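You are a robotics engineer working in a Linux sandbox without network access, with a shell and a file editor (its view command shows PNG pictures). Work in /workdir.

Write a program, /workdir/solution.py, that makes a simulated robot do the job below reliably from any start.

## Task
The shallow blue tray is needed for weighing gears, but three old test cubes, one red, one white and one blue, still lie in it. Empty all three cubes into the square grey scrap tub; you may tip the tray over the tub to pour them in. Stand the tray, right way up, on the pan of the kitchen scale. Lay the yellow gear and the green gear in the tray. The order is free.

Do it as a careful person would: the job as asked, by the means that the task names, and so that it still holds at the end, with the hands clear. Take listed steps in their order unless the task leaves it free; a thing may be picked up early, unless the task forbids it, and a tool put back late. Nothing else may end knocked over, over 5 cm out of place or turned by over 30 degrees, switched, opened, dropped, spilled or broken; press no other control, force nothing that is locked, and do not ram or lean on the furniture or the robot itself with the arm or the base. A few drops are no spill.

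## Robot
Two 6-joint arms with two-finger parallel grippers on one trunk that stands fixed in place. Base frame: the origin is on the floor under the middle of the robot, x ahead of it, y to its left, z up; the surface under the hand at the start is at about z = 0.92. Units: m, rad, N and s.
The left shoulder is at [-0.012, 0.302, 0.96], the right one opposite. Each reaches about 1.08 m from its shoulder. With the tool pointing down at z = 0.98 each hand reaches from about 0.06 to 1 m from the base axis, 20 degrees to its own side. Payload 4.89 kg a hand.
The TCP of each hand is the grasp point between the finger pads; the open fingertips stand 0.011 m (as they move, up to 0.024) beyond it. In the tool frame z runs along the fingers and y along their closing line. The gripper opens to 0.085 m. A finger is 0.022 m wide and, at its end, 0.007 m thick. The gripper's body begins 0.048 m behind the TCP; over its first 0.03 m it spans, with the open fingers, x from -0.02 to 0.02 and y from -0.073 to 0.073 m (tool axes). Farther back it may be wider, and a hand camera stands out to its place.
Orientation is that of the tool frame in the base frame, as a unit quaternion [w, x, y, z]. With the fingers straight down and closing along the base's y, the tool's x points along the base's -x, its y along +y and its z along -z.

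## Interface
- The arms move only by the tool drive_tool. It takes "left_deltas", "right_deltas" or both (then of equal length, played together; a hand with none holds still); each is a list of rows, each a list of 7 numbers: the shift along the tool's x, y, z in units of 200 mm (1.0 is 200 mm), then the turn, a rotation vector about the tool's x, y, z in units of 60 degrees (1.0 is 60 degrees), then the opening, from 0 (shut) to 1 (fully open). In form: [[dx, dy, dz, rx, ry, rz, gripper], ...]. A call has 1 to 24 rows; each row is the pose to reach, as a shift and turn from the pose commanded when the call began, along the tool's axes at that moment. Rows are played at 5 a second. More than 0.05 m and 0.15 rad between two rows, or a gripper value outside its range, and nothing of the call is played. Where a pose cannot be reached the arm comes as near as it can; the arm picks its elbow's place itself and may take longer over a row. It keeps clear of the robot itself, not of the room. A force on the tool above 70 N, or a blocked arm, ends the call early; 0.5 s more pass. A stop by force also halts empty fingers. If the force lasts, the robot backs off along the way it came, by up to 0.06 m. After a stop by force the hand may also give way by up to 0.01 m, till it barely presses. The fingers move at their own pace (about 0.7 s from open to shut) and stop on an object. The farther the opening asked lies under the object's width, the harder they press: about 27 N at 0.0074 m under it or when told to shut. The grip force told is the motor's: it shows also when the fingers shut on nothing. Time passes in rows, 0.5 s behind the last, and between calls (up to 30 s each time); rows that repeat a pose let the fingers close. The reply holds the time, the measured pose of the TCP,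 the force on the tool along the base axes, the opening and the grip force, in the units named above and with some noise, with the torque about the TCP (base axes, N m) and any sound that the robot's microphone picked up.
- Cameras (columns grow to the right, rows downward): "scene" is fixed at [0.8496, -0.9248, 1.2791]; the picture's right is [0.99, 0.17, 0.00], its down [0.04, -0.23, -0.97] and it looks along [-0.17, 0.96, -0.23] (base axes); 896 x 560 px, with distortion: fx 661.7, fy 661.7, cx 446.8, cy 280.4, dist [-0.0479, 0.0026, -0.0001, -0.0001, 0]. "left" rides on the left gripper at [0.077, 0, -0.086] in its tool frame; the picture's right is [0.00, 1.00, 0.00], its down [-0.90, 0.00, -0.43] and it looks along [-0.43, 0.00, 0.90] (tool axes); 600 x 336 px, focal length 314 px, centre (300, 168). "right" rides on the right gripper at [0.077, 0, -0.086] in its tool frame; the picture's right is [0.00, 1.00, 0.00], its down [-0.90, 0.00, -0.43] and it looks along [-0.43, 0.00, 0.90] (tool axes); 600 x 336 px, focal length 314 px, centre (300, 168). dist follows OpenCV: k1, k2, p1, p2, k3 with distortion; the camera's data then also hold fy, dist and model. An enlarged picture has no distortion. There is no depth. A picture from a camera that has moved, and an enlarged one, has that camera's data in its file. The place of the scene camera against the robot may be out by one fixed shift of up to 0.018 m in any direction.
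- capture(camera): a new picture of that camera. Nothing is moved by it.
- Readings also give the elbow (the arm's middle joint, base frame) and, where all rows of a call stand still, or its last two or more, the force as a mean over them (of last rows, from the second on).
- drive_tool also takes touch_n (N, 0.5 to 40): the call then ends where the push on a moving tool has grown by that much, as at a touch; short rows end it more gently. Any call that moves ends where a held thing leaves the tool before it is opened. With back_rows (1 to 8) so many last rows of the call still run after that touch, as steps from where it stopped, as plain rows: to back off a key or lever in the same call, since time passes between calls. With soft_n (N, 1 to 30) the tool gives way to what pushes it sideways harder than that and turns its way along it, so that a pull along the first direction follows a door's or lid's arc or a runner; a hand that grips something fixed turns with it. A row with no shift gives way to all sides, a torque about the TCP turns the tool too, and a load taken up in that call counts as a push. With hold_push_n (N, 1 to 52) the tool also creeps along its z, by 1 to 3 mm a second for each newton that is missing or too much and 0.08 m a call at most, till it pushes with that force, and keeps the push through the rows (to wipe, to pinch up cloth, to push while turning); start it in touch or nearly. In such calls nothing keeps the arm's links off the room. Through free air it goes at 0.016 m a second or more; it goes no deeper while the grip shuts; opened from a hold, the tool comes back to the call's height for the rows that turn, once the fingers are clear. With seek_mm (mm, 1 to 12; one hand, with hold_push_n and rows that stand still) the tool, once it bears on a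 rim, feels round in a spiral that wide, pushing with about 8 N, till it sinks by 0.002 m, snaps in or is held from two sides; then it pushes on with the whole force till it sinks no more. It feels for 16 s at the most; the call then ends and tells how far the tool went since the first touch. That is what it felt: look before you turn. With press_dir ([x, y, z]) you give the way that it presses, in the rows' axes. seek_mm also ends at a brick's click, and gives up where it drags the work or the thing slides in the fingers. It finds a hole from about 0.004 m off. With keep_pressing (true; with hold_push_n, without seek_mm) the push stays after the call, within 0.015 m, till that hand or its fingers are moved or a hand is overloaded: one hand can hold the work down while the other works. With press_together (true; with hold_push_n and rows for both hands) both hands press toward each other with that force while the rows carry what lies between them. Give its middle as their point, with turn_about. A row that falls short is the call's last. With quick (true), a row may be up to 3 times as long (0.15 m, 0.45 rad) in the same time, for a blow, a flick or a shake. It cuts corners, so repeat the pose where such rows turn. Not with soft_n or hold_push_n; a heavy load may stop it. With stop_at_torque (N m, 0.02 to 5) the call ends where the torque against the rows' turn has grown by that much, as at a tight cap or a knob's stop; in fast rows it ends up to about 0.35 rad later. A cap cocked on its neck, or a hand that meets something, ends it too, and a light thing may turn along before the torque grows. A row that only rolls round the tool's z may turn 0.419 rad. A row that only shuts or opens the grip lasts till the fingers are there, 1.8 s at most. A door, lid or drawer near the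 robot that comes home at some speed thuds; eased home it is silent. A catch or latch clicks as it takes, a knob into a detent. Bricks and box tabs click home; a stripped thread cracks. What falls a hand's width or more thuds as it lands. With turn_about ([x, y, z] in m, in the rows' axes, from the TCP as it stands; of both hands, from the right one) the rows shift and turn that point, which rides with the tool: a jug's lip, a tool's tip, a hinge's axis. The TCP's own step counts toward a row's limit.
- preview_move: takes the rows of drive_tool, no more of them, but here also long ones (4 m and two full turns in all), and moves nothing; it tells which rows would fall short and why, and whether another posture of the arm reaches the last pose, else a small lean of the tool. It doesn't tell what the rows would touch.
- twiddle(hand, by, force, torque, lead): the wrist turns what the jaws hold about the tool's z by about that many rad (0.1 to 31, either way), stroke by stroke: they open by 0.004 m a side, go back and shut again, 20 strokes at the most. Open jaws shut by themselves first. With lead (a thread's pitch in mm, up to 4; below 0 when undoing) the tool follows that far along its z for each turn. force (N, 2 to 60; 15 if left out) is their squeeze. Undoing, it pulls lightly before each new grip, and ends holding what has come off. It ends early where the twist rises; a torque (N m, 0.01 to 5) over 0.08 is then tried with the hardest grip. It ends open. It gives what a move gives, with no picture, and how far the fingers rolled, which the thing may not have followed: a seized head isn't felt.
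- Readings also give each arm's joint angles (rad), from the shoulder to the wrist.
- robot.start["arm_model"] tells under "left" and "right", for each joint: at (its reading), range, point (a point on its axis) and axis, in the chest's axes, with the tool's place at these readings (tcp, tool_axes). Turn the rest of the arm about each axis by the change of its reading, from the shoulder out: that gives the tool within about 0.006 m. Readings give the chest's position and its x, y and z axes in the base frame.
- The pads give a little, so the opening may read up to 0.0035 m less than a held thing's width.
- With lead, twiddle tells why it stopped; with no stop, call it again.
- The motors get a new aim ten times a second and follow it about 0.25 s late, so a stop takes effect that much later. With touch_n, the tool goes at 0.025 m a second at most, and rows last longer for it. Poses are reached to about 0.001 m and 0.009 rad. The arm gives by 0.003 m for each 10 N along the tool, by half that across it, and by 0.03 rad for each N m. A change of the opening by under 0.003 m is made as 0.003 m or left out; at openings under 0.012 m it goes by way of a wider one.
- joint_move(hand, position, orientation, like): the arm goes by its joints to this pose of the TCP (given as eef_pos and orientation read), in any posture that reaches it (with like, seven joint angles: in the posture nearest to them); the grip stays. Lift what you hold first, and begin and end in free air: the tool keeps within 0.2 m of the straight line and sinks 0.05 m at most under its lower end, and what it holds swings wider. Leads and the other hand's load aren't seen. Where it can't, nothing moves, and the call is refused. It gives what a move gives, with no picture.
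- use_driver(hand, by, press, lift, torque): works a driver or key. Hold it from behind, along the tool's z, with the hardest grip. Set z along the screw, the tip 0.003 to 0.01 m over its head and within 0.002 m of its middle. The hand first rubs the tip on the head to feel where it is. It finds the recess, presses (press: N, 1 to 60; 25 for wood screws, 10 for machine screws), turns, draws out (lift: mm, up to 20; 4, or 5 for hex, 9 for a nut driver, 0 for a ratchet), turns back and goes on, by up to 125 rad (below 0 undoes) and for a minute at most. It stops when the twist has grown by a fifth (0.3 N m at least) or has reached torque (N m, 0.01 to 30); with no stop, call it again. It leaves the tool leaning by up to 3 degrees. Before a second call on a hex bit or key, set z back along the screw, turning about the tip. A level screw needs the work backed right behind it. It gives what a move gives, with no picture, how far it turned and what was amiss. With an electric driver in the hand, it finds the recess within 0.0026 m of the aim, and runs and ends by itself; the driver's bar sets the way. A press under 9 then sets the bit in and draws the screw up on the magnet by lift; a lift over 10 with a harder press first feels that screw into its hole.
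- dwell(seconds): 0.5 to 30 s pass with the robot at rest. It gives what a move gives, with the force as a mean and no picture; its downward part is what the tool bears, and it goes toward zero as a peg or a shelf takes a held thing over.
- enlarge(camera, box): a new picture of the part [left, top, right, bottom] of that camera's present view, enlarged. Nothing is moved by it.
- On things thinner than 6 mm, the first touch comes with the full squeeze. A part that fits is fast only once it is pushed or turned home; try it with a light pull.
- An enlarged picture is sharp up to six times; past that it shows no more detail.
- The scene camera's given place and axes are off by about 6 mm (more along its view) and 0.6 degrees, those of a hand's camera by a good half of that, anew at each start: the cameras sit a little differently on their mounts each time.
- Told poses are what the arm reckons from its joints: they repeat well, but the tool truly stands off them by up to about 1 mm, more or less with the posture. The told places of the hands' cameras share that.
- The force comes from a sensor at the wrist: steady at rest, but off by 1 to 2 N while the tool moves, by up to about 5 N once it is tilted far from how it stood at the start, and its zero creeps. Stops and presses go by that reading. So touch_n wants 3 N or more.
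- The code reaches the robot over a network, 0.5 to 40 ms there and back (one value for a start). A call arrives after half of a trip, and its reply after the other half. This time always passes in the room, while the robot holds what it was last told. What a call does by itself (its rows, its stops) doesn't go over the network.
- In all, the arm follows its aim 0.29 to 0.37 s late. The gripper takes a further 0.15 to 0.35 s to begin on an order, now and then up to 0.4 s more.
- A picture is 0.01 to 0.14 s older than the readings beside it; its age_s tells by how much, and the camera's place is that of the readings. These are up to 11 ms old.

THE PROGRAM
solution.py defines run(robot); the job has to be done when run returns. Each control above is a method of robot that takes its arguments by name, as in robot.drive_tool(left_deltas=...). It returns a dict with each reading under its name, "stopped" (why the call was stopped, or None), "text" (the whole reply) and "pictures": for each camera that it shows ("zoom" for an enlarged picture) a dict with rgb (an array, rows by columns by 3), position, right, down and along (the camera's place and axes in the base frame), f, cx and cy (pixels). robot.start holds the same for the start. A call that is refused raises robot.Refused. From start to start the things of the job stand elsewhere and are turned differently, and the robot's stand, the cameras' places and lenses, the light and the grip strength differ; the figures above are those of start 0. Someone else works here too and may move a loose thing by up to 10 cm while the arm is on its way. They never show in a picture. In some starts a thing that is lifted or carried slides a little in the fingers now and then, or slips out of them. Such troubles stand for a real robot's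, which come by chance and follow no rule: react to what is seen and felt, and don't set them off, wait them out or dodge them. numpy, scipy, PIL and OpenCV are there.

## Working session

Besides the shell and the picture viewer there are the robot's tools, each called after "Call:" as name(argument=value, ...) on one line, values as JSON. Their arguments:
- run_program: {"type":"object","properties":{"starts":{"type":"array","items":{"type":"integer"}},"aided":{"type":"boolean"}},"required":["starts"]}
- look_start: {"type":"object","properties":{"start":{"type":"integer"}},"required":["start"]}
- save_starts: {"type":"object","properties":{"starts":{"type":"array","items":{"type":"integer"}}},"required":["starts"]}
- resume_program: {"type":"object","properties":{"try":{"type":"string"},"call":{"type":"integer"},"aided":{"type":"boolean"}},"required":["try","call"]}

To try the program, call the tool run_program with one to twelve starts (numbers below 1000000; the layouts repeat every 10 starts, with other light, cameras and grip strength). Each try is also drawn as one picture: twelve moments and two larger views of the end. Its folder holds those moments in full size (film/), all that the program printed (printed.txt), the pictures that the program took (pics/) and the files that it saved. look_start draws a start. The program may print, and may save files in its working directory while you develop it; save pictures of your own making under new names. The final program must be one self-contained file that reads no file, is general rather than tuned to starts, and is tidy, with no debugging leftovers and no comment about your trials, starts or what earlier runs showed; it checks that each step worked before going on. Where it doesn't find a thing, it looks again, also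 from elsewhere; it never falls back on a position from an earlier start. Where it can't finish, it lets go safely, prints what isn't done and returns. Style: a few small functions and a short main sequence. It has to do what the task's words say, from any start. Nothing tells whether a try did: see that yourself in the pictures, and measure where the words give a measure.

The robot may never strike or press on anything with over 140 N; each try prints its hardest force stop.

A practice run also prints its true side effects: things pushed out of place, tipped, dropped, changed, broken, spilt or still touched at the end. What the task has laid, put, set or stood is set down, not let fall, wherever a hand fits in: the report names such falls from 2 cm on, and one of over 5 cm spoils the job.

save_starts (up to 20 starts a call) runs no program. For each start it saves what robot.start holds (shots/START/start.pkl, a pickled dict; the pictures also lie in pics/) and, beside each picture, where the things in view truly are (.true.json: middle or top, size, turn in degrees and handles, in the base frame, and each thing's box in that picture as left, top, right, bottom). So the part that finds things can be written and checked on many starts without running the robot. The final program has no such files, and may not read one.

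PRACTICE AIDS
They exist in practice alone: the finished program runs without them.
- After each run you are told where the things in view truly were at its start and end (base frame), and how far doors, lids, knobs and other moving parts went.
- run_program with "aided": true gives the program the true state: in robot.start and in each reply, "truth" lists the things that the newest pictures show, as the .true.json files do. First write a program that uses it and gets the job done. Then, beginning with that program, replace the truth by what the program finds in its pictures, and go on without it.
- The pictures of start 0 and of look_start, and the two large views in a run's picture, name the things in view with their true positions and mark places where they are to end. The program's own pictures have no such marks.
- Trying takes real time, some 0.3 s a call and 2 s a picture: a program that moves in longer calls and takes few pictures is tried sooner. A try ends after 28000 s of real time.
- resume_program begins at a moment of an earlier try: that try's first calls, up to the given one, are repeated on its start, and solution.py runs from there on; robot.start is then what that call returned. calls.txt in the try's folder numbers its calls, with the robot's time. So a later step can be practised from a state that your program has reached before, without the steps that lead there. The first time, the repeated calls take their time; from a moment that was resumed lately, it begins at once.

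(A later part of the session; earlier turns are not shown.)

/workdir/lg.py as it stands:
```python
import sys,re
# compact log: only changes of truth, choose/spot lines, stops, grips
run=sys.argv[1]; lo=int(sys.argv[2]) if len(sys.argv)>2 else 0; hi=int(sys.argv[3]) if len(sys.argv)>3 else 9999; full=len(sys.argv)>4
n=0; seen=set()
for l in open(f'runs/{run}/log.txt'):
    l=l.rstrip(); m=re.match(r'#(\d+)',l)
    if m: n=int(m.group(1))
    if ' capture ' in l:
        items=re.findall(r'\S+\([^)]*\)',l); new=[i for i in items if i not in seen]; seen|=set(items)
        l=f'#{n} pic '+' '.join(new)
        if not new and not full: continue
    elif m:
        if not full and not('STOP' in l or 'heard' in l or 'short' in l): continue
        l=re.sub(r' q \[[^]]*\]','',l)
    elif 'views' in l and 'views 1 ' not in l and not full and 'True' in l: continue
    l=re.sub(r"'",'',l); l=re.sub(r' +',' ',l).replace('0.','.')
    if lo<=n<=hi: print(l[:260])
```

Call:
run_program(starts=[30,31,33,35], aided=true)

```text
start 30: the program ran to its end; ended at 653 s after 391 calls; force stops 0; side effects: none; picture: runs/011_start30/film.png
truly, at the start (base frame, m): test cube middle [0.565, -0.185, 0.934], turned -90.0 degrees; scrap tub middle [0.503, 0.004, 0.95], turned 157.0 degrees; test cube middle [0.515, -0.23, 0.934], turned -90.0 degrees; test cube middle [0.565, -0.275, 0.934], turned -90.0 degrees; parts tray middle [0.54, -0.23, 0.935], turned -90.0 degrees; kitchen scale pan top [0.808, 0.2, 0.938], turned -88.0 degrees; gear middle [0.875, -0.083, 0.928], turned -19.0 degrees; parts tray top [0.54, -0.23, 0.924], turned -90.0 degrees; gear middle [1.068, -0.216, 0.928], turned 69.0 degrees; support scrap middle [0.492, 0.011, 0.93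], turned 169.0 degrees; support scrap middle [0.504, -0.023, 0.93], turned -171.0 degrees; support scrap middle [0.527, 0.015, 0.93], turned 149.0 degrees
truly, at the end (base frame, m): parts tray middle [0.809, 0.202, 0.953], turned 92.0 degrees; kitchen scale pan top [0.808, 0.2, 0.938], turned -88.0 degrees; gear middle [0.805, 0.209, 0.95], turned 175.0 degrees; parts tray top [0.809, 0.202, 0.942], turned 92.0 degrees; gear middle [0.809, 0.156, 0.95], turned -84.0 degrees
truly, parts that move: spray bottle trigger turns from 0 (shut) to 20 (open) degrees: -0 at the start, -0 to -0 on the way, -0 at the end; kitchen scale tare button slides from 0 (shut) to 2 (open) mm: -0 at the start, -0 to -0 on the way, -0 at the end; dryer start key slides from 0 (shut) to 2 (open) mm: -0 at the start, -0 to -0 on the way, -0 at the end; filament dryer lid turns from 0 (shut) to 100 (open) degrees: -0 at the start, -0 to -0 on the way, -0 at the end; dryer heat dial turns from -90 (shut) to 90 (open) degrees: -90 at the start, -90 to -90 on the way, -90 at the end
Looking again: the white cube slipped out of the fingers
Looking again: the tray is not where it was
Looking again: the green gear slipped out of the fingers
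Looking again: the tray slipped out of the fingers

start 31: the program ran to its end; ended at 566 s after 357 calls; force stops 0; side effects: none; picture: runs/011_start31/film.png
truly, at the start (base frame, m): test cube middle [0.615, -0.135, 0.934], turned -90.0 degrees; scrap tub middle [0.511, 0.1, 0.95], turned 71.0 degrees; test cube middle [0.565, -0.18, 0.934], turned -90.0 degrees; test cube middle [0.615, -0.225, 0.934], turned -90.0 degrees; parts tray middle [0.59, -0.18, 0.935], turned -90.0 degrees; kitchen scale pan top [0.858, 0.25, 0.938], turned -88.0 degrees; gear middle [1.05, -0.297, 0.928], turned -161.0 degrees; parts tray top [0.59, -0.18, 0.924], turned -90.0 degrees; gear middle [1.004, -0.014, 0.928], turned 17.0 degrees; support scrap middle [0.485, 0.097, 0.93], turned 103.0 degrees; support scrap middle [0.517, 0.111, 0.93], turned 83.0 degrees; support scrap middle [0.524, 0.076, 0.93], turned 63.0 degrees; sanding block middle [0.77, -0.21, 0.935], turned -5.0 degrees; kitchen scale tare button middle [0.756, 0.192, 0.939], slid to -0.0 (shut 0.0, open 0.002); printed block middle [0.78, -0.11, 0.935], turned -96.0 degrees; hex key middle [0.75, 0.075, 0.922], turned -20.0 degrees
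truly, at the end (base frame, m): scrap tub middle [0.511, 0.1, 0.95], turned 71.0 degrees; test cube middle [0.521, 0.124, 0.946], turned -41.0 degrees; parts tray middle [0.859, 0.251, 0.953], turned -89.0 degrees; kitchen scale pan top [0.858, 0.25, 0.938], turned -88.0 degrees; gear middle [0.828, 0.277, 0.95], turned 7.0 degrees; parts tray top [0.859, 0.251, 0.942], turned -89.0 degrees; gear middle [0.825, 0.218, 0.95], turned 21.0 degrees
truly, parts that move: kitchen scale tare button slides from 0 (shut) to 2 (open) mm: -0 at the start, -0 to -0 on the way, -0 at the end; dryer start key slides from 0 (shut) to 2 (open) mm: -0 at the start, -0 to -0 on the way, -0 at the end; filament dryer lid turns from 0 (shut) to 100 (open) degrees: -0 at the start, -0 to -0 on the way, -0 at the end
Looking again: the white cube slipped out of the fingers
Looking again: the green gear slipped out of the fingers
Looking again: the tray slipped out of the fingers

start 33: the program ran to its end; ended at 672 s after 404 calls; force stops 0; side effects: none; picture: runs/011_start33/film.png
truly, at the start (base frame, m): test cube middle [0.415, -0.085, 0.934], turned -90.0 degrees; scrap tub middle [0.428, 0.162, 0.95], turned 129.0 degrees; test cube middle [0.365, -0.13, 0.934], turned -90.0 degrees; test cube middle [0.415, -0.175, 0.934], turned -90.0 degrees; parts tray middle [0.39, -0.13, 0.935], turned -90.0 degrees; kitchen scale pan top [0.658, 0.3, 0.938], turned -88.0 degrees; gear middle [0.884, -0.239, 0.928], turned 99.0 degrees; parts tray top [0.39, -0.13, 0.924], turned -90.0 degrees; gear middle [0.902, -0.074, 0.928], turned 155.0 degrees; support scrap middle [0.455, 0.16, 0.93], turned 121.0 degrees; support scrap middle [0.421, 0.173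, 0.93], turned 141.0 degrees; support scrap middle [0.417, 0.138, 0.93], turned 161.0 degrees; kitchen scale tare button middle [0.556, 0.242, 0.939], slid to -0.0 (shut 0.0, open 0.002); hex key middle [0.55, 0.125, 0.922], turned -20.0 degrees; desiccant cup middle [0.63, 0.055, 0.958], turned -90.0 degrees; sanding block middle [0.57, -0.16, 0.935], turned -5.0 degrees
truly, at the end (base frame, m): test cube middle [0.438, 0.186, 0.934], turned 48.0 degrees; scrap tub middle [0.428, 0.163, 0.95], turned 129.0 degrees; test cube middle [0.427, 0.163, 0.934], turned -140.0 degrees; parts tray middle [0.657, 0.301, 0.953], turned -88.0 degrees; kitchen scale pan top [0.658, 0.3, 0.938], turned -88.0 degrees; gear middle [0.659, 0.272, 0.95], turned 132.0 degrees; parts tray top [0.657, 0.301, 0.942], turned -88.0 degrees; gear middle [0.656, 0.332, 0.95], turned 102.0 degrees; dryer start key middle [0.642, 0.487, 0.962], slid to -0.0 (shut 0.0, open 0.002); dryer heat dial middle [0.64, 0.64, 0.969], turned to -90.0 degrees (shut -90.0, open 90.0)
truly, parts that move: kitchen scale tare button slides from 0 (shut) to 2 (open) mm: -0 at the start, -0 to -0 on the way, -0 at the end; dryer start key slides from 0 (shut) to 2 (open) mm: -0 at the start, -0 to -0 on the way, -0 at the end; dryer heat dial turns from -90 (shut) to 90 (open) degrees: -90 at the start, -90 to -90 on the way, -90 at the end; spray bottle trigger turns from 0 (shut) to 20 (open) degrees: -0 at the start, -0 to -0 on the way, -0 at the end; filament dryer lid turns from 0 (shut) to 100 (open) degrees: -0 at the start, -0 to -0 on the way, -0 at the end
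Looking again: the tub is not where it was
Looking again: the white cube slipped out of the fingers
Looking again: the green gear slipped out of the fingers
Looking again: the tray slipped out of the fingers

start 35: the program ran to its end; ended at 675 s after 408 calls; force stops 0; side effects: none; picture: runs/011_start35/film.png
truly, at the start (base frame, m): test cube middle [0.515, -0.135, 0.934], turned -90.0 degrees; scrap tub middle [0.469, 0.265, 0.95], turned 112.0 degrees; test cube middle [0.465, -0.18, 0.934], turned -90.0 degrees; test cube middle [0.515, -0.225, 0.934], turned -90.0 degrees; parts tray middle [0.49, -0.18, 0.935], turned -90.0 degrees; kitchen scale pan top [0.758, 0.25, 0.938], turned -88.0 degrees; gear middle [1.035, -0.214, 0.928], turned 35.0 degrees; parts tray top [0.49, -0.18, 0.924], turned -90.0 degrees; gear middle [0.958, -0.122, 0.928], turned 161.0 degrees; support scrap middle [0.451, 0.245, 0.93], turned 144.0 degrees; support scrap middle [0.494, 0.255, 0.93], turned 104.0 degrees; support scrap middle [0.466, 0.278, 0.93], turned 124.0 degrees; sanding block middle [0.67, -0.21, 0.935], turned -5.0 degrees; printed block middle [0.68, -0.11, 0.935], turned -96.0 degrees; kitchen scale tare button middle [0.656, 0.192, 0.939], slid to -0.0 (shut 0.0, open 0.002); hex key middle [0.65, 0.075, 0.922], turned -20.0 degrees
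truly, at the end (base frame, m): scrap tub middle [0.469, 0.265, 0.95], turned 112.0 degrees; test cube middle [0.459, 0.26, 0.946], turned -67.0 degrees; parts tray middle [0.759, 0.252, 0.953], turned -88.0 degrees; kitchen scale pan top [0.758, 0.25, 0.938], turned -88.0 degrees; gear middle [0.745, 0.215, 0.95], turned -140.0 degrees; parts tray top [0.759, 0.252, 0.942], turned -88.0 degrees; gear middle [0.759, 0.284, 0.95], turned -177.0 degrees; support scrap middle [0.497, 0.249, 0.93], turned 100.0 degrees
truly, parts that move: kitchen scale tare button slides from 0 (shut) to 2 (open) mm: -0 at the start, -0 to -0 on the way, -0 at the end; spray bottle trigger turns from 0 (shut) to 20 (open) degrees: -0 at the start, -0 to -0 on the way, -0 at the end; dryer start key slides from 0 (shut) to 2 (open) mm: -0 at the start, -0 to -0 on the way, -0 at the end; filament dryer lid turns from 0 (shut) to 100 (open) degrees: -0 at the start, -0 to -0 on the way, -0 at the end; dryer heat dial turns from -90 (shut) to 90 (open) degrees: -90 at the start, -90 to -90 on the way, -90 at the end
Looking again: the white cube slipped out of the fingers
Looking again: the tray is not where it was
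Looking again: the yellow gear slipped out of the fingers
Looking again: the tray slipped out of the fingers
```

```bash
cd /workdir && python3 rep.py 011 | grep -v "TROUBLE\|FORCED" | cut -c1-200; for r in 30 31 33 35; do echo == $r; python3 lg.py 011_start$r | grep -A9 "FORCED DROP tray" | grep -v "green\|yellow\|TROUBLE\|FORCED\|verify" | sed 's/STOP:.*//' | cut -c1-150; done
```

```text
start30 grasps 9 err 2 F 3 low sca*.75 tra*.76 yel*.75 gre*.76 vtra.54 vsca.50 sca.69 | cubes [(22, 14), (15, 19), (16, 26)] tray [ 1  2 15] gears [(30, 0), (30, 0)]
start31 grasps 9 err 2 F 4 low sca*.75 tra*.68 yel*.76 gre*.57 vtub.78 tub.73 vsca.71 sca.74 | cubes [(15, 14), (26, 26), (14, 26)] tray [ 1  1 15] gears [(30, 0), (30, 0)]
start33 grasps 10 err 2 F 2 low sca*.73 vtub.17 vsca.69 sca.75 | cubes [(25, 14), (24, 14), (1, 14)] tray [-1  1 15] gears [(30, 0), (30, 0)]
start35 grasps 10 err 1 F 5 low sca*.69 tra*.76 yel*.71 gre*.75 vtra.15 vsca.72 sca.67 | cubes [(21, 14), (21, 26), (11, 26)] tray [ 1  2 15] gears [(30, 180), (30, 0)]
== 30
#311 t523.1 l rows3 g.20 [.7394, .2063, .9953] gap .0167 F [.3, -.4, -1.5] heard=click
#317 pic tray(.769,.215,.954,-88,TILT1) gear.052(.773,.208,.951,-5,TILT1) gear.044(.768,.26,.95,96,TILT1)
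 grasp tray left [ .711 .213 .971 -1.529 . ] open .03 room -.86 ease [-.07]
 release [ .867 .204 .971 1.607 -. ] room -.83
 route mm [56 56 56 56 56 52 52 56 56 56 56 52] bow [-2 -3 -2]
#351 pic tray(.808,.203,.99,92,TILT1) gear.052(.804,.209,.987,175,TILT1) gear.044(.809,.157,.986,-84,TILT1)
#354 t598.4 l rows13 g.00 touch [.8677, .204, .9702] gap .0029 F [.1, -.4, -.2] 
== 31
#284 pic tray(.726,.168,.952,-89,TILT16) gear.052(.696,.194,.94,7,TILT16) gear.044(.693,.135,.939,22,TILT16)
 spot tray False .69 [.728 .166] err views 14 foot .92
 grasp tray left [ .669 .165 .954 -1.582 -.1 ] open .03 room -1.61 ease [-.07]
#314 t503.6 l rows3 g.35 touch [.6693, .1651, .9608] gap .03 F [-.5, .0, 1.7] 
 release [ .801 .248 .973 -1.542 -.102] room -.66
 route mm [52 52 52 52 52 52 52 52 52 42 42 42] bow [0 0 0]
#317 t512.1 l rows24 g.00 [.7897, .2413, .9952] gap .0029 F [.0, -.2, -.2] heard=click
#319 pic tray(.86,.251,.969,-88,TILT2) gear.052(.828,.278,.967,7,TILT2) gear.044(.825,.218,.965,22,TILT2)
== 33
#330 pic cube(.438,.185,.934,41,TILT90) cube(.427,.163,.934,-141,TILT90) cube(.444,.145,.934,-140,TILT90) tray(.451,.014,.935,-89) gear.052(.452,-.014
 grasp tray left [ .391 .014 .953 -1.547 . ] open .03 room -.39 ease [-.05]
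 release [ .599 .3 .97 -1.53 . ] room -.85
 route mm [75 75 75 75 75 75 75 74 33 33 33 33] bow [8 7 2]
#364 pic cube(.438,.186,.934,48,TILT90) tub(.428,.163,.95,129) cube(.427,.163,.934,-140,TILT90) tray(.658,.3,.968,-88) gear.052(.659,.272,.965,131) ge
#367 t617.9 l rows13 g.00 touch [.5991, .2994, .9706] gap .0029 F [-1.2, .1, -.3] 
#371 pic tray(.657,.301,.953,-88) gear.052(.659,.272,.95,132) gear.044(.656,.332,.95,102)
== 35
#334 pic tray(.581,.102,.944,-89,TILT8) gear.052(.568,.066,.939,-140,TILT172) gear.044(.583,.134,.943,-178,TILT8)
 grasp tray left [ .521 .1 .953 -1.564 . ] open .03 room -.35 ease [-.06]
 release [ .7 .249 .973 -1.537 -.01 ] room -.67
 route mm [45 45 86 86 82 44 44 43 43 43 43 43] bow [0 0 0]
#368 pic tray(.758,.253,.982,-88,TILT3) gear.052(.745,.216,.977,-140,TILT177) gear.044(.758,.285,.98,-176,TILT3)
```

Call:
run_program(starts=[36,37,38,39,42,44], aided=true)

```text
start 36: the program ran to its end; ended at 592 s after 357 calls; force stops 0; side effects: none; picture: runs/012_start36/film.png
truly, at the start (base frame, m): test cube middle [0.565, -0.135, 0.934], turned -90.0 degrees; scrap tub middle [0.593, 0.277, 0.95], turned -17.0 degrees; test cube middle [0.515, -0.18, 0.934], turned -90.0 degrees; test cube middle [0.565, -0.225, 0.934], turned -90.0 degrees; parts tray middle [0.54, -0.18, 0.935], turned -90.0 degrees; kitchen scale pan top [0.808, 0.25, 0.938], turned -88.0 degrees; gear middle [0.857, -0.216, 0.928], turned 8.0 degrees; parts tray top [0.54, -0.18, 0.924], turned -90.0 degrees; gear middle [0.94, -0.046, 0.928], turned 54.0 degrees; sanding block middle [0.72, -0.21, 0.935], turned -5.0 degrees; printed block middle [0.73, -0.11, 0.935], turned -96.0 degrees; support scrap middle [0.589, 0.303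, 0.93], turned 15.0 degrees
truly, at the end (base frame, m): scrap tub middle [0.593, 0.277, 0.95], turned -17.0 degrees; parts tray middle [0.811, 0.252, 0.953], turned -88.0 degrees; kitchen scale pan top [0.808, 0.25, 0.938], turned -88.0 degrees; gear middle [0.81, 0.223, 0.95], turned -6.0 degrees; parts tray top [0.811, 0.252, 0.942], turned -88.0 degrees; gear middle [0.819, 0.282, 0.95], turned 46.0 degrees
truly, parts that move: kitchen scale tare button slides from 0 (shut) to 2 (open) mm: -0 at the start, -0 to -0 on the way, -0 at the end; dryer start key slides from 0 (shut) to 2 (open) mm: -0 at the start, -0 to -0 on the way, -0 at the end; dryer heat dial turns from -90 (shut) to 90 (open) degrees: -90 at the start, -90 to -90 on the way, -90 at the end; filament dryer lid turns from 0 (shut) to 100 (open) degrees: -0 at the start, -0 to -0 on the way, -0 at the end
Looking again: the red cube slipped out of the fingers
Looking again: the yellow gear slipped out of the fingers
Looking again: the tray slipped out of the fingers

start 37: the program ran to its end; ended at 597 s after 374 calls; force stops 0; side effects: none; picture: runs/012_start37/film.png
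truly, at the start (base frame, m): test cube middle [0.515, -0.135, 0.934], turned -90.0 degrees; scrap tub middle [0.487, 0.124, 0.95], turned -2.0 degrees; test cube middle [0.465, -0.18, 0.934], turned -90.0 degrees; test cube middle [0.515, -0.225, 0.934], turned -90.0 degrees; parts tray middle [0.49, -0.18, 0.935], turned -90.0 degrees; kitchen scale pan top [0.758, 0.25, 0.938], turned -88.0 degrees; gear middle [0.997, -0.177, 0.928], turned -161.0 degrees; parts tray top [0.49, -0.18, 0.924], turned -90.0 degrees; gear middle [0.892, -0.063, 0.928], turned -62.0 degrees; support scrap middle [0.469, 0.105, 0.93], turned -10.0 degrees; support scrap middle [0.476, 0.148, 0.93], turned 30.0 degrees; support scrap middle [0.5, 0.122, 0.93], turned 10.0 degrees; kitchen scale tare button middle [0.656, 0.192, 0.939], slid to -0.0 (shut 0.0, open 0.002); hex key middle [0.65, 0.075, 0.922], turned -20.0 degrees; desiccant cup middle [0.73, 0.005, 0.958], turned -90.0 degrees; kitchen scale middle [0.74, 0.25, 0.929], turned -88.0 degrees
truly, at the end (base frame, m): test cube middle [0.472, 0.125, 0.934], turned -76.0 degrees; scrap tub middle [0.487, 0.124, 0.95], turned -2.0 degrees; test cube middle [0.517, 0.153, 0.934], turned -94.0 degrees; parts tray middle [0.758, 0.245, 0.953], turned -88.0 degrees; kitchen scale pan top [0.758, 0.25, 0.938], turned -88.0 degrees; gear middle [0.761, 0.216, 0.95], turned -153.0 degrees; parts tray top [0.758, 0.245, 0.942], turned -88.0 degrees; gear middle [0.759, 0.275, 0.95], turned -52.0 degrees
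truly, parts that move: kitchen scale tare button slides from 0 (shut) to 2 (open) mm: -0 at the start, -0 to -0 on the way, -0 at the end; dryer start key slides from 0 (shut) to 2 (open) mm: -0 at the start, -0 to -0 on the way, -0 at the end; filament dryer lid turns from 0 (shut) to 100 (open) degrees: -0 at the start, -0 to -0 on the way, -0 at the end
Looking again: the tub is not where it was
Looking again: the white cube slipped out of the fingers
Looking again: the yellow gear slipped out of the fingers

start 38: the program ran to its end; ended at 702 s after 440 calls; force stops 0; side effects: none; picture: runs/012_start38/film.png
truly, at the start (base frame, m): test cube middle [0.515, -0.185, 0.934], turned -90.0 degrees; scrap tub middle [0.488, 0.046, 0.95], turned -54.0 degrees; test cube middle [0.465, -0.23, 0.934], turned -90.0 degrees; test cube middle [0.515, -0.275, 0.934], turned -90.0 degrees; parts tray middle [0.49, -0.23, 0.935], turned -90.0 degrees; kitchen scale pan top [0.758, 0.2, 0.938], turned -88.0 degrees; gear middle [1.023, -0.24, 0.928], turned 150.0 degrees; parts tray top [0.49, -0.23, 0.924], turned -90.0 degrees; gear middle [0.831, -0.006, 0.928], turned -163.0 degrees; support scrap middle [0.462, 0.049, 0.93], turned -62.0 degrees; support scrap middle [0.501, 0.069, 0.93], turned -22.0 degrees; support scrap middle [0.494, 0.034, 0.93], turned -42.0 degrees; sanding block middle [0.67, -0.26, 0.935], turned -5.0 degrees; printed block middle [0.68, -0.16, 0.935], turned -96.0 degrees; kitchen scale tare button middle [0.656, 0.142, 0.939], slid to -0.0 (shut 0.0, open 0.002)
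truly, at the end (base frame, m): test cube middle [0.511, 0.048, 0.938], turned 58.0 degrees; scrap tub middle [0.488, 0.046, 0.95], turned -54.0 degrees; test cube middle [0.481, 0.006, 0.934], turned 50.0 degrees; parts tray middle [0.759, 0.202, 0.953], turned -88.0 degrees; kitchen scale pan top [0.758, 0.2, 0.938], turned -88.0 degrees; gear middle [0.728, 0.215, 0.95], turned 154.0 degrees; parts tray top [0.759, 0.202, 0.942], turned -88.0 degrees; gear middle [0.726, 0.164, 0.95], turned 176.0 degrees
truly, parts that move: kitchen scale tare button slides from 0 (shut) to 2 (open) mm: -0 at the start, -0 to -0 on the way, -0 at the end; spray bottle trigger turns from 0 (shut) to 20 (open) degrees: -0 at the start, -0 to -0 on the way, -0 at the end; dryer start key slides from 0 (shut) to 2 (open) mm: -0 at the start, -0 to -0 on the way, -0 at the end; filament dryer lid turns from 0 (shut) to 100 (open) degrees: -0 at the start, -0 to -0 on the way, -0 at the end; dryer heat dial turns from -90 (shut) to 90 (open) degrees: -90 at the start, -90 to -90 on the way, -90 at the end
Looking again: the tub is not where it was
Looking again: the red cube slipped out of the fingers
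Looking again: the white cube slipped out of the fingers
Looking again: the yellow gear slipped out of the fingers
Looking again: the tray slipped out of the fingers

start 39: the program ran to its end; ended at 1094 s after 734 calls; force stops 0; side effects: none; picture: runs/012_start39/film.png
truly, at the start (base frame, m): test cube middle [0.515, -0.135, 0.934], turned -90.0 degrees; scrap tub middle [0.407, 0.217, 0.95], turned 58.0 degrees; test cube middle [0.465, -0.18, 0.934], turned -90.0 degrees; test cube middle [0.515, -0.225, 0.934], turned -90.0 degrees; parts tray middle [0.49, -0.18, 0.935], turned -90.0 degrees; kitchen scale pan top [0.758, 0.25, 0.938], turned -88.0 degrees; gear middle [0.834, -0.022, 0.928], turned -38.0 degrees; parts tray top [0.49, -0.18, 0.924], turned -90.0 degrees; gear middle [1.029, -0.134, 0.928], turned 117.0 degrees; support scrap middle [0.414, 0.191, 0.93], turned 50.0 degrees; support scrap middle [0.415, 0.227, 0.93], turned 70.0 degrees; support scrap middle [0.381, 0.22, 0.93], turned 90.0 degrees; kitchen scale tare button middle [0.656, 0.192, 0.939], slid to -0.0 (shut 0.0, open 0.002); hex key middle [0.65, 0.075, 0.922], turned -20.0 degrees; desiccant cup middle [0.73, 0.005, 0.958], turned -90.0 degrees; kitchen scale middle [0.74, 0.25, 0.929], turned -88.0 degrees
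truly, at the end (base frame, m): test cube middle [0.726, 0.303, 0.952], turned -94.0 degrees; scrap tub middle [0.407, 0.217, 0.95], turned 58.0 degrees; test cube middle [0.393, 0.229, 0.945], turned -121.0 degrees; parts tray middle [0.767, 0.252, 0.953], turned -89.0 degrees; gear middle [0.775, 0.25, 0.95], turned -54.0 degrees; gear middle [0.755, 0.203, 0.95], turned -107.0 degrees
truly, parts that move: kitchen scale tare button slides from 0 (shut) to 2 (open) mm: -0 at the start, -0 to -0 on the way, -0 at the end; dryer start key slides from 0 (shut) to 2 (open) mm: -0 at the start, -0 to -0 on the way, -0 at the end; filament dryer lid turns from 0 (shut) to 100 (open) degrees: -0 at the start, -0 to -0 on the way, -0 at the end; dryer heat dial turns from -90 (shut) to 90 (open) degrees: -90 at the start, -90 to -90 on the way, -90 at the end
Looking again: the white cube slipped out of the fingers
Looking again: the fingers missed the red cube
Looking again: the fingers missed the red cube
Looking again: the fingers missed the red cube
Looking again: the tray is not where it was
Looking again: the green gear slipped out of the fingers
Looking again: the tray slipped out of the fingers
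Looking again: the fingers missed the red cube
Looking again: the fingers missed the red cube
Looking again: the fingers missed the red cube
Looking again: the fingers missed the red cube
Looking again: the fingers missed the red cube
Looking again: the fingers missed the red cube
Looking again: the fingers missed the red cube
Not done: the red cube is not at the tub.

start 42: the program ran to its end; ended at 630 s after 401 calls; force stops 0; side effects: none; picture: runs/012_start42/film.png
truly, at the start (base frame, m): test cube middle [0.565, -0.135, 0.934], turned -90.0 degrees; scrap tub middle [0.548, 0.014, 0.95], turned -101.0 degrees; test cube middle [0.515, -0.18, 0.934], turned -90.0 degrees; test cube middle [0.565, -0.225, 0.934], turned -90.0 degrees; parts tray middle [0.54, -0.18, 0.935], turned -90.0 degrees; kitchen scale pan top [0.808, 0.25, 0.938], turned -88.0 degrees; gear middle [1.046, -0.169, 0.928], turned 169.0 degrees; parts tray top [0.54, -0.18, 0.924], turned -90.0 degrees; gear middle [0.862, 0.018, 0.928], turned -86.0 degrees; support scrap middle [0.532, 0.035, 0.93], turned -109.0 degrees; support scrap middle [0.544, 0.002, 0.93], turned -89.0 degrees; support scrap middle [0.574, 0.021, 0.93], turned -69.0 degrees; kitchen scale tare button middle [0.706, 0.192, 0.939], slid to -0.0 (shut 0.0, open 0.002); hex key middle [0.7, 0.075, 0.922], turned -20.0 degrees; sanding block middle [0.72, -0.21, 0.935], turned -5.0 degrees
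truly, at the end (base frame, m): test cube middle [0.538, 0.013, 0.946], turned -100.0 degrees; scrap tub middle [0.548, 0.014, 0.95], turned -101.0 degrees; test cube middle [0.56, 0.005, 0.946], turned -98.0 degrees; parts tray middle [0.808, 0.25, 0.953], turned -87.0 degrees; kitchen scale pan top [0.808, 0.25, 0.938], turned -88.0 degrees; gear middle [0.778, 0.22, 0.95], turned 14.0 degrees; parts tray top [0.808, 0.25, 0.942], turned -87.0 degrees; gear middle [0.771, 0.277, 0.95], turned -65.0 degrees
truly, parts that move: kitchen scale tare button slides from 0 (shut) to 2 (open) mm: -0 at the start, -0 to -0 on the way, -0 at the end; spray bottle trigger turns from 0 (shut) to 20 (open) degrees: -0 at the start, -0 to -0 on the way, -0 at the end; dryer start key slides from 0 (shut) to 2 (open) mm: -0 at the start, -0 to -0 on the way, -0 at the end; filament dryer lid turns from 0 (shut) to 100 (open) degrees: -0 at the start, -0 to -0 on the way, -0 at the end; dryer heat dial turns from -90 (shut) to 90 (open) degrees: -90 at the start, -90 to -90 on the way, -90 at the end
Looking again: the tub is not where it was
Looking again: the white cube slipped out of the fingers
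Looking again: the green gear slipped out of the fingers
Looking again: the tray slipped out of the fingers

start 44: the program ran to its end; ended at 596 s after 365 calls; force stops 0; side effects: none; picture: runs/012_start44/film.png
truly, at the start (base frame, m): test cube middle [0.565, -0.135, 0.934], turned -90.0 degrees; scrap tub middle [0.474, 0.254, 0.95], turned -22.0 degrees; test cube middle [0.515, -0.18, 0.934], turned -90.0 degrees; test cube middle [0.565, -0.225, 0.934], turned -90.0 degrees; parts tray middle [0.54, -0.18, 0.935], turned -90.0 degrees; kitchen scale pan top [0.808, 0.25, 0.938], turned -88.0 degrees; gear middle [0.84, -0.226, 0.928], turned -72.0 degrees; parts tray top [0.54, -0.18, 0.924], turned -90.0 degrees; gear middle [1.041, -0.122, 0.928], turned 74.0 degrees; support scrap middle [0.485, 0.247, 0.93], turned -10.0 degrees; support scrap middle [0.45, 0.242, 0.93], turned -30.0 degrees; support scrap middle [0.472, 0.28, 0.93], turned 10.0 degrees; kitchen scale tare button middle [0.706, 0.192, 0.939], slid to -0.0 (shut 0.0, open 0.002); sanding block middle [0.72, -0.21, 0.935], turned -5.0 degrees; hex key middle [0.7, 0.075, 0.922], turned -20.0 degrees; kitchen scale middle [0.79, 0.25, 0.929], turned -88.0 degrees
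truly, at the end (base frame, m): test cube middle [0.486, 0.251, 0.946], turned -115.0 degrees; scrap tub middle [0.474, 0.254, 0.95], turned -22.0 degrees; test cube middle [0.456, 0.263, 0.934], turned -124.0 degrees; test cube middle [0.493, 0.22, 0.934], turned 0.0 degrees; parts tray middle [0.808, 0.244, 0.953], turned -88.0 degrees; kitchen scale pan top [0.808, 0.25, 0.938], turned -88.0 degrees; gear middle [0.81, 0.213, 0.95], turned -61.0 degrees; parts tray top [0.808, 0.244, 0.942], turned -88.0 degrees; gear middle [0.811, 0.272, 0.95], turned 77.0 degrees; support scrap middle [0.473, 0.283, 0.93], turned 6.0 degrees; support scrap middle [0.446, 0.237, 0.93], turned -18.0 degrees; support scrap middle [0.486, 0.247, 0.93], turned -10.0 degrees
truly, parts that move: kitchen scale tare button slides from 0 (shut) to 2 (open) mm: -0 at the start, -0 to -0 on the way, -0 at the end; dryer start key slides from 0 (shut) to 2 (open) mm: -0 at the start, -0 to -0 on the way, -0 at the end; filament dryer lid turns from 0 (shut) to 100 (open) degrees: -0 at the start, -0 to -0 on the way, -0 at the end
Looking again: the red cube slipped out of the fingers
Looking again: the tray is not where it was
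Looking again: the green gear slipped out of the fingers
```

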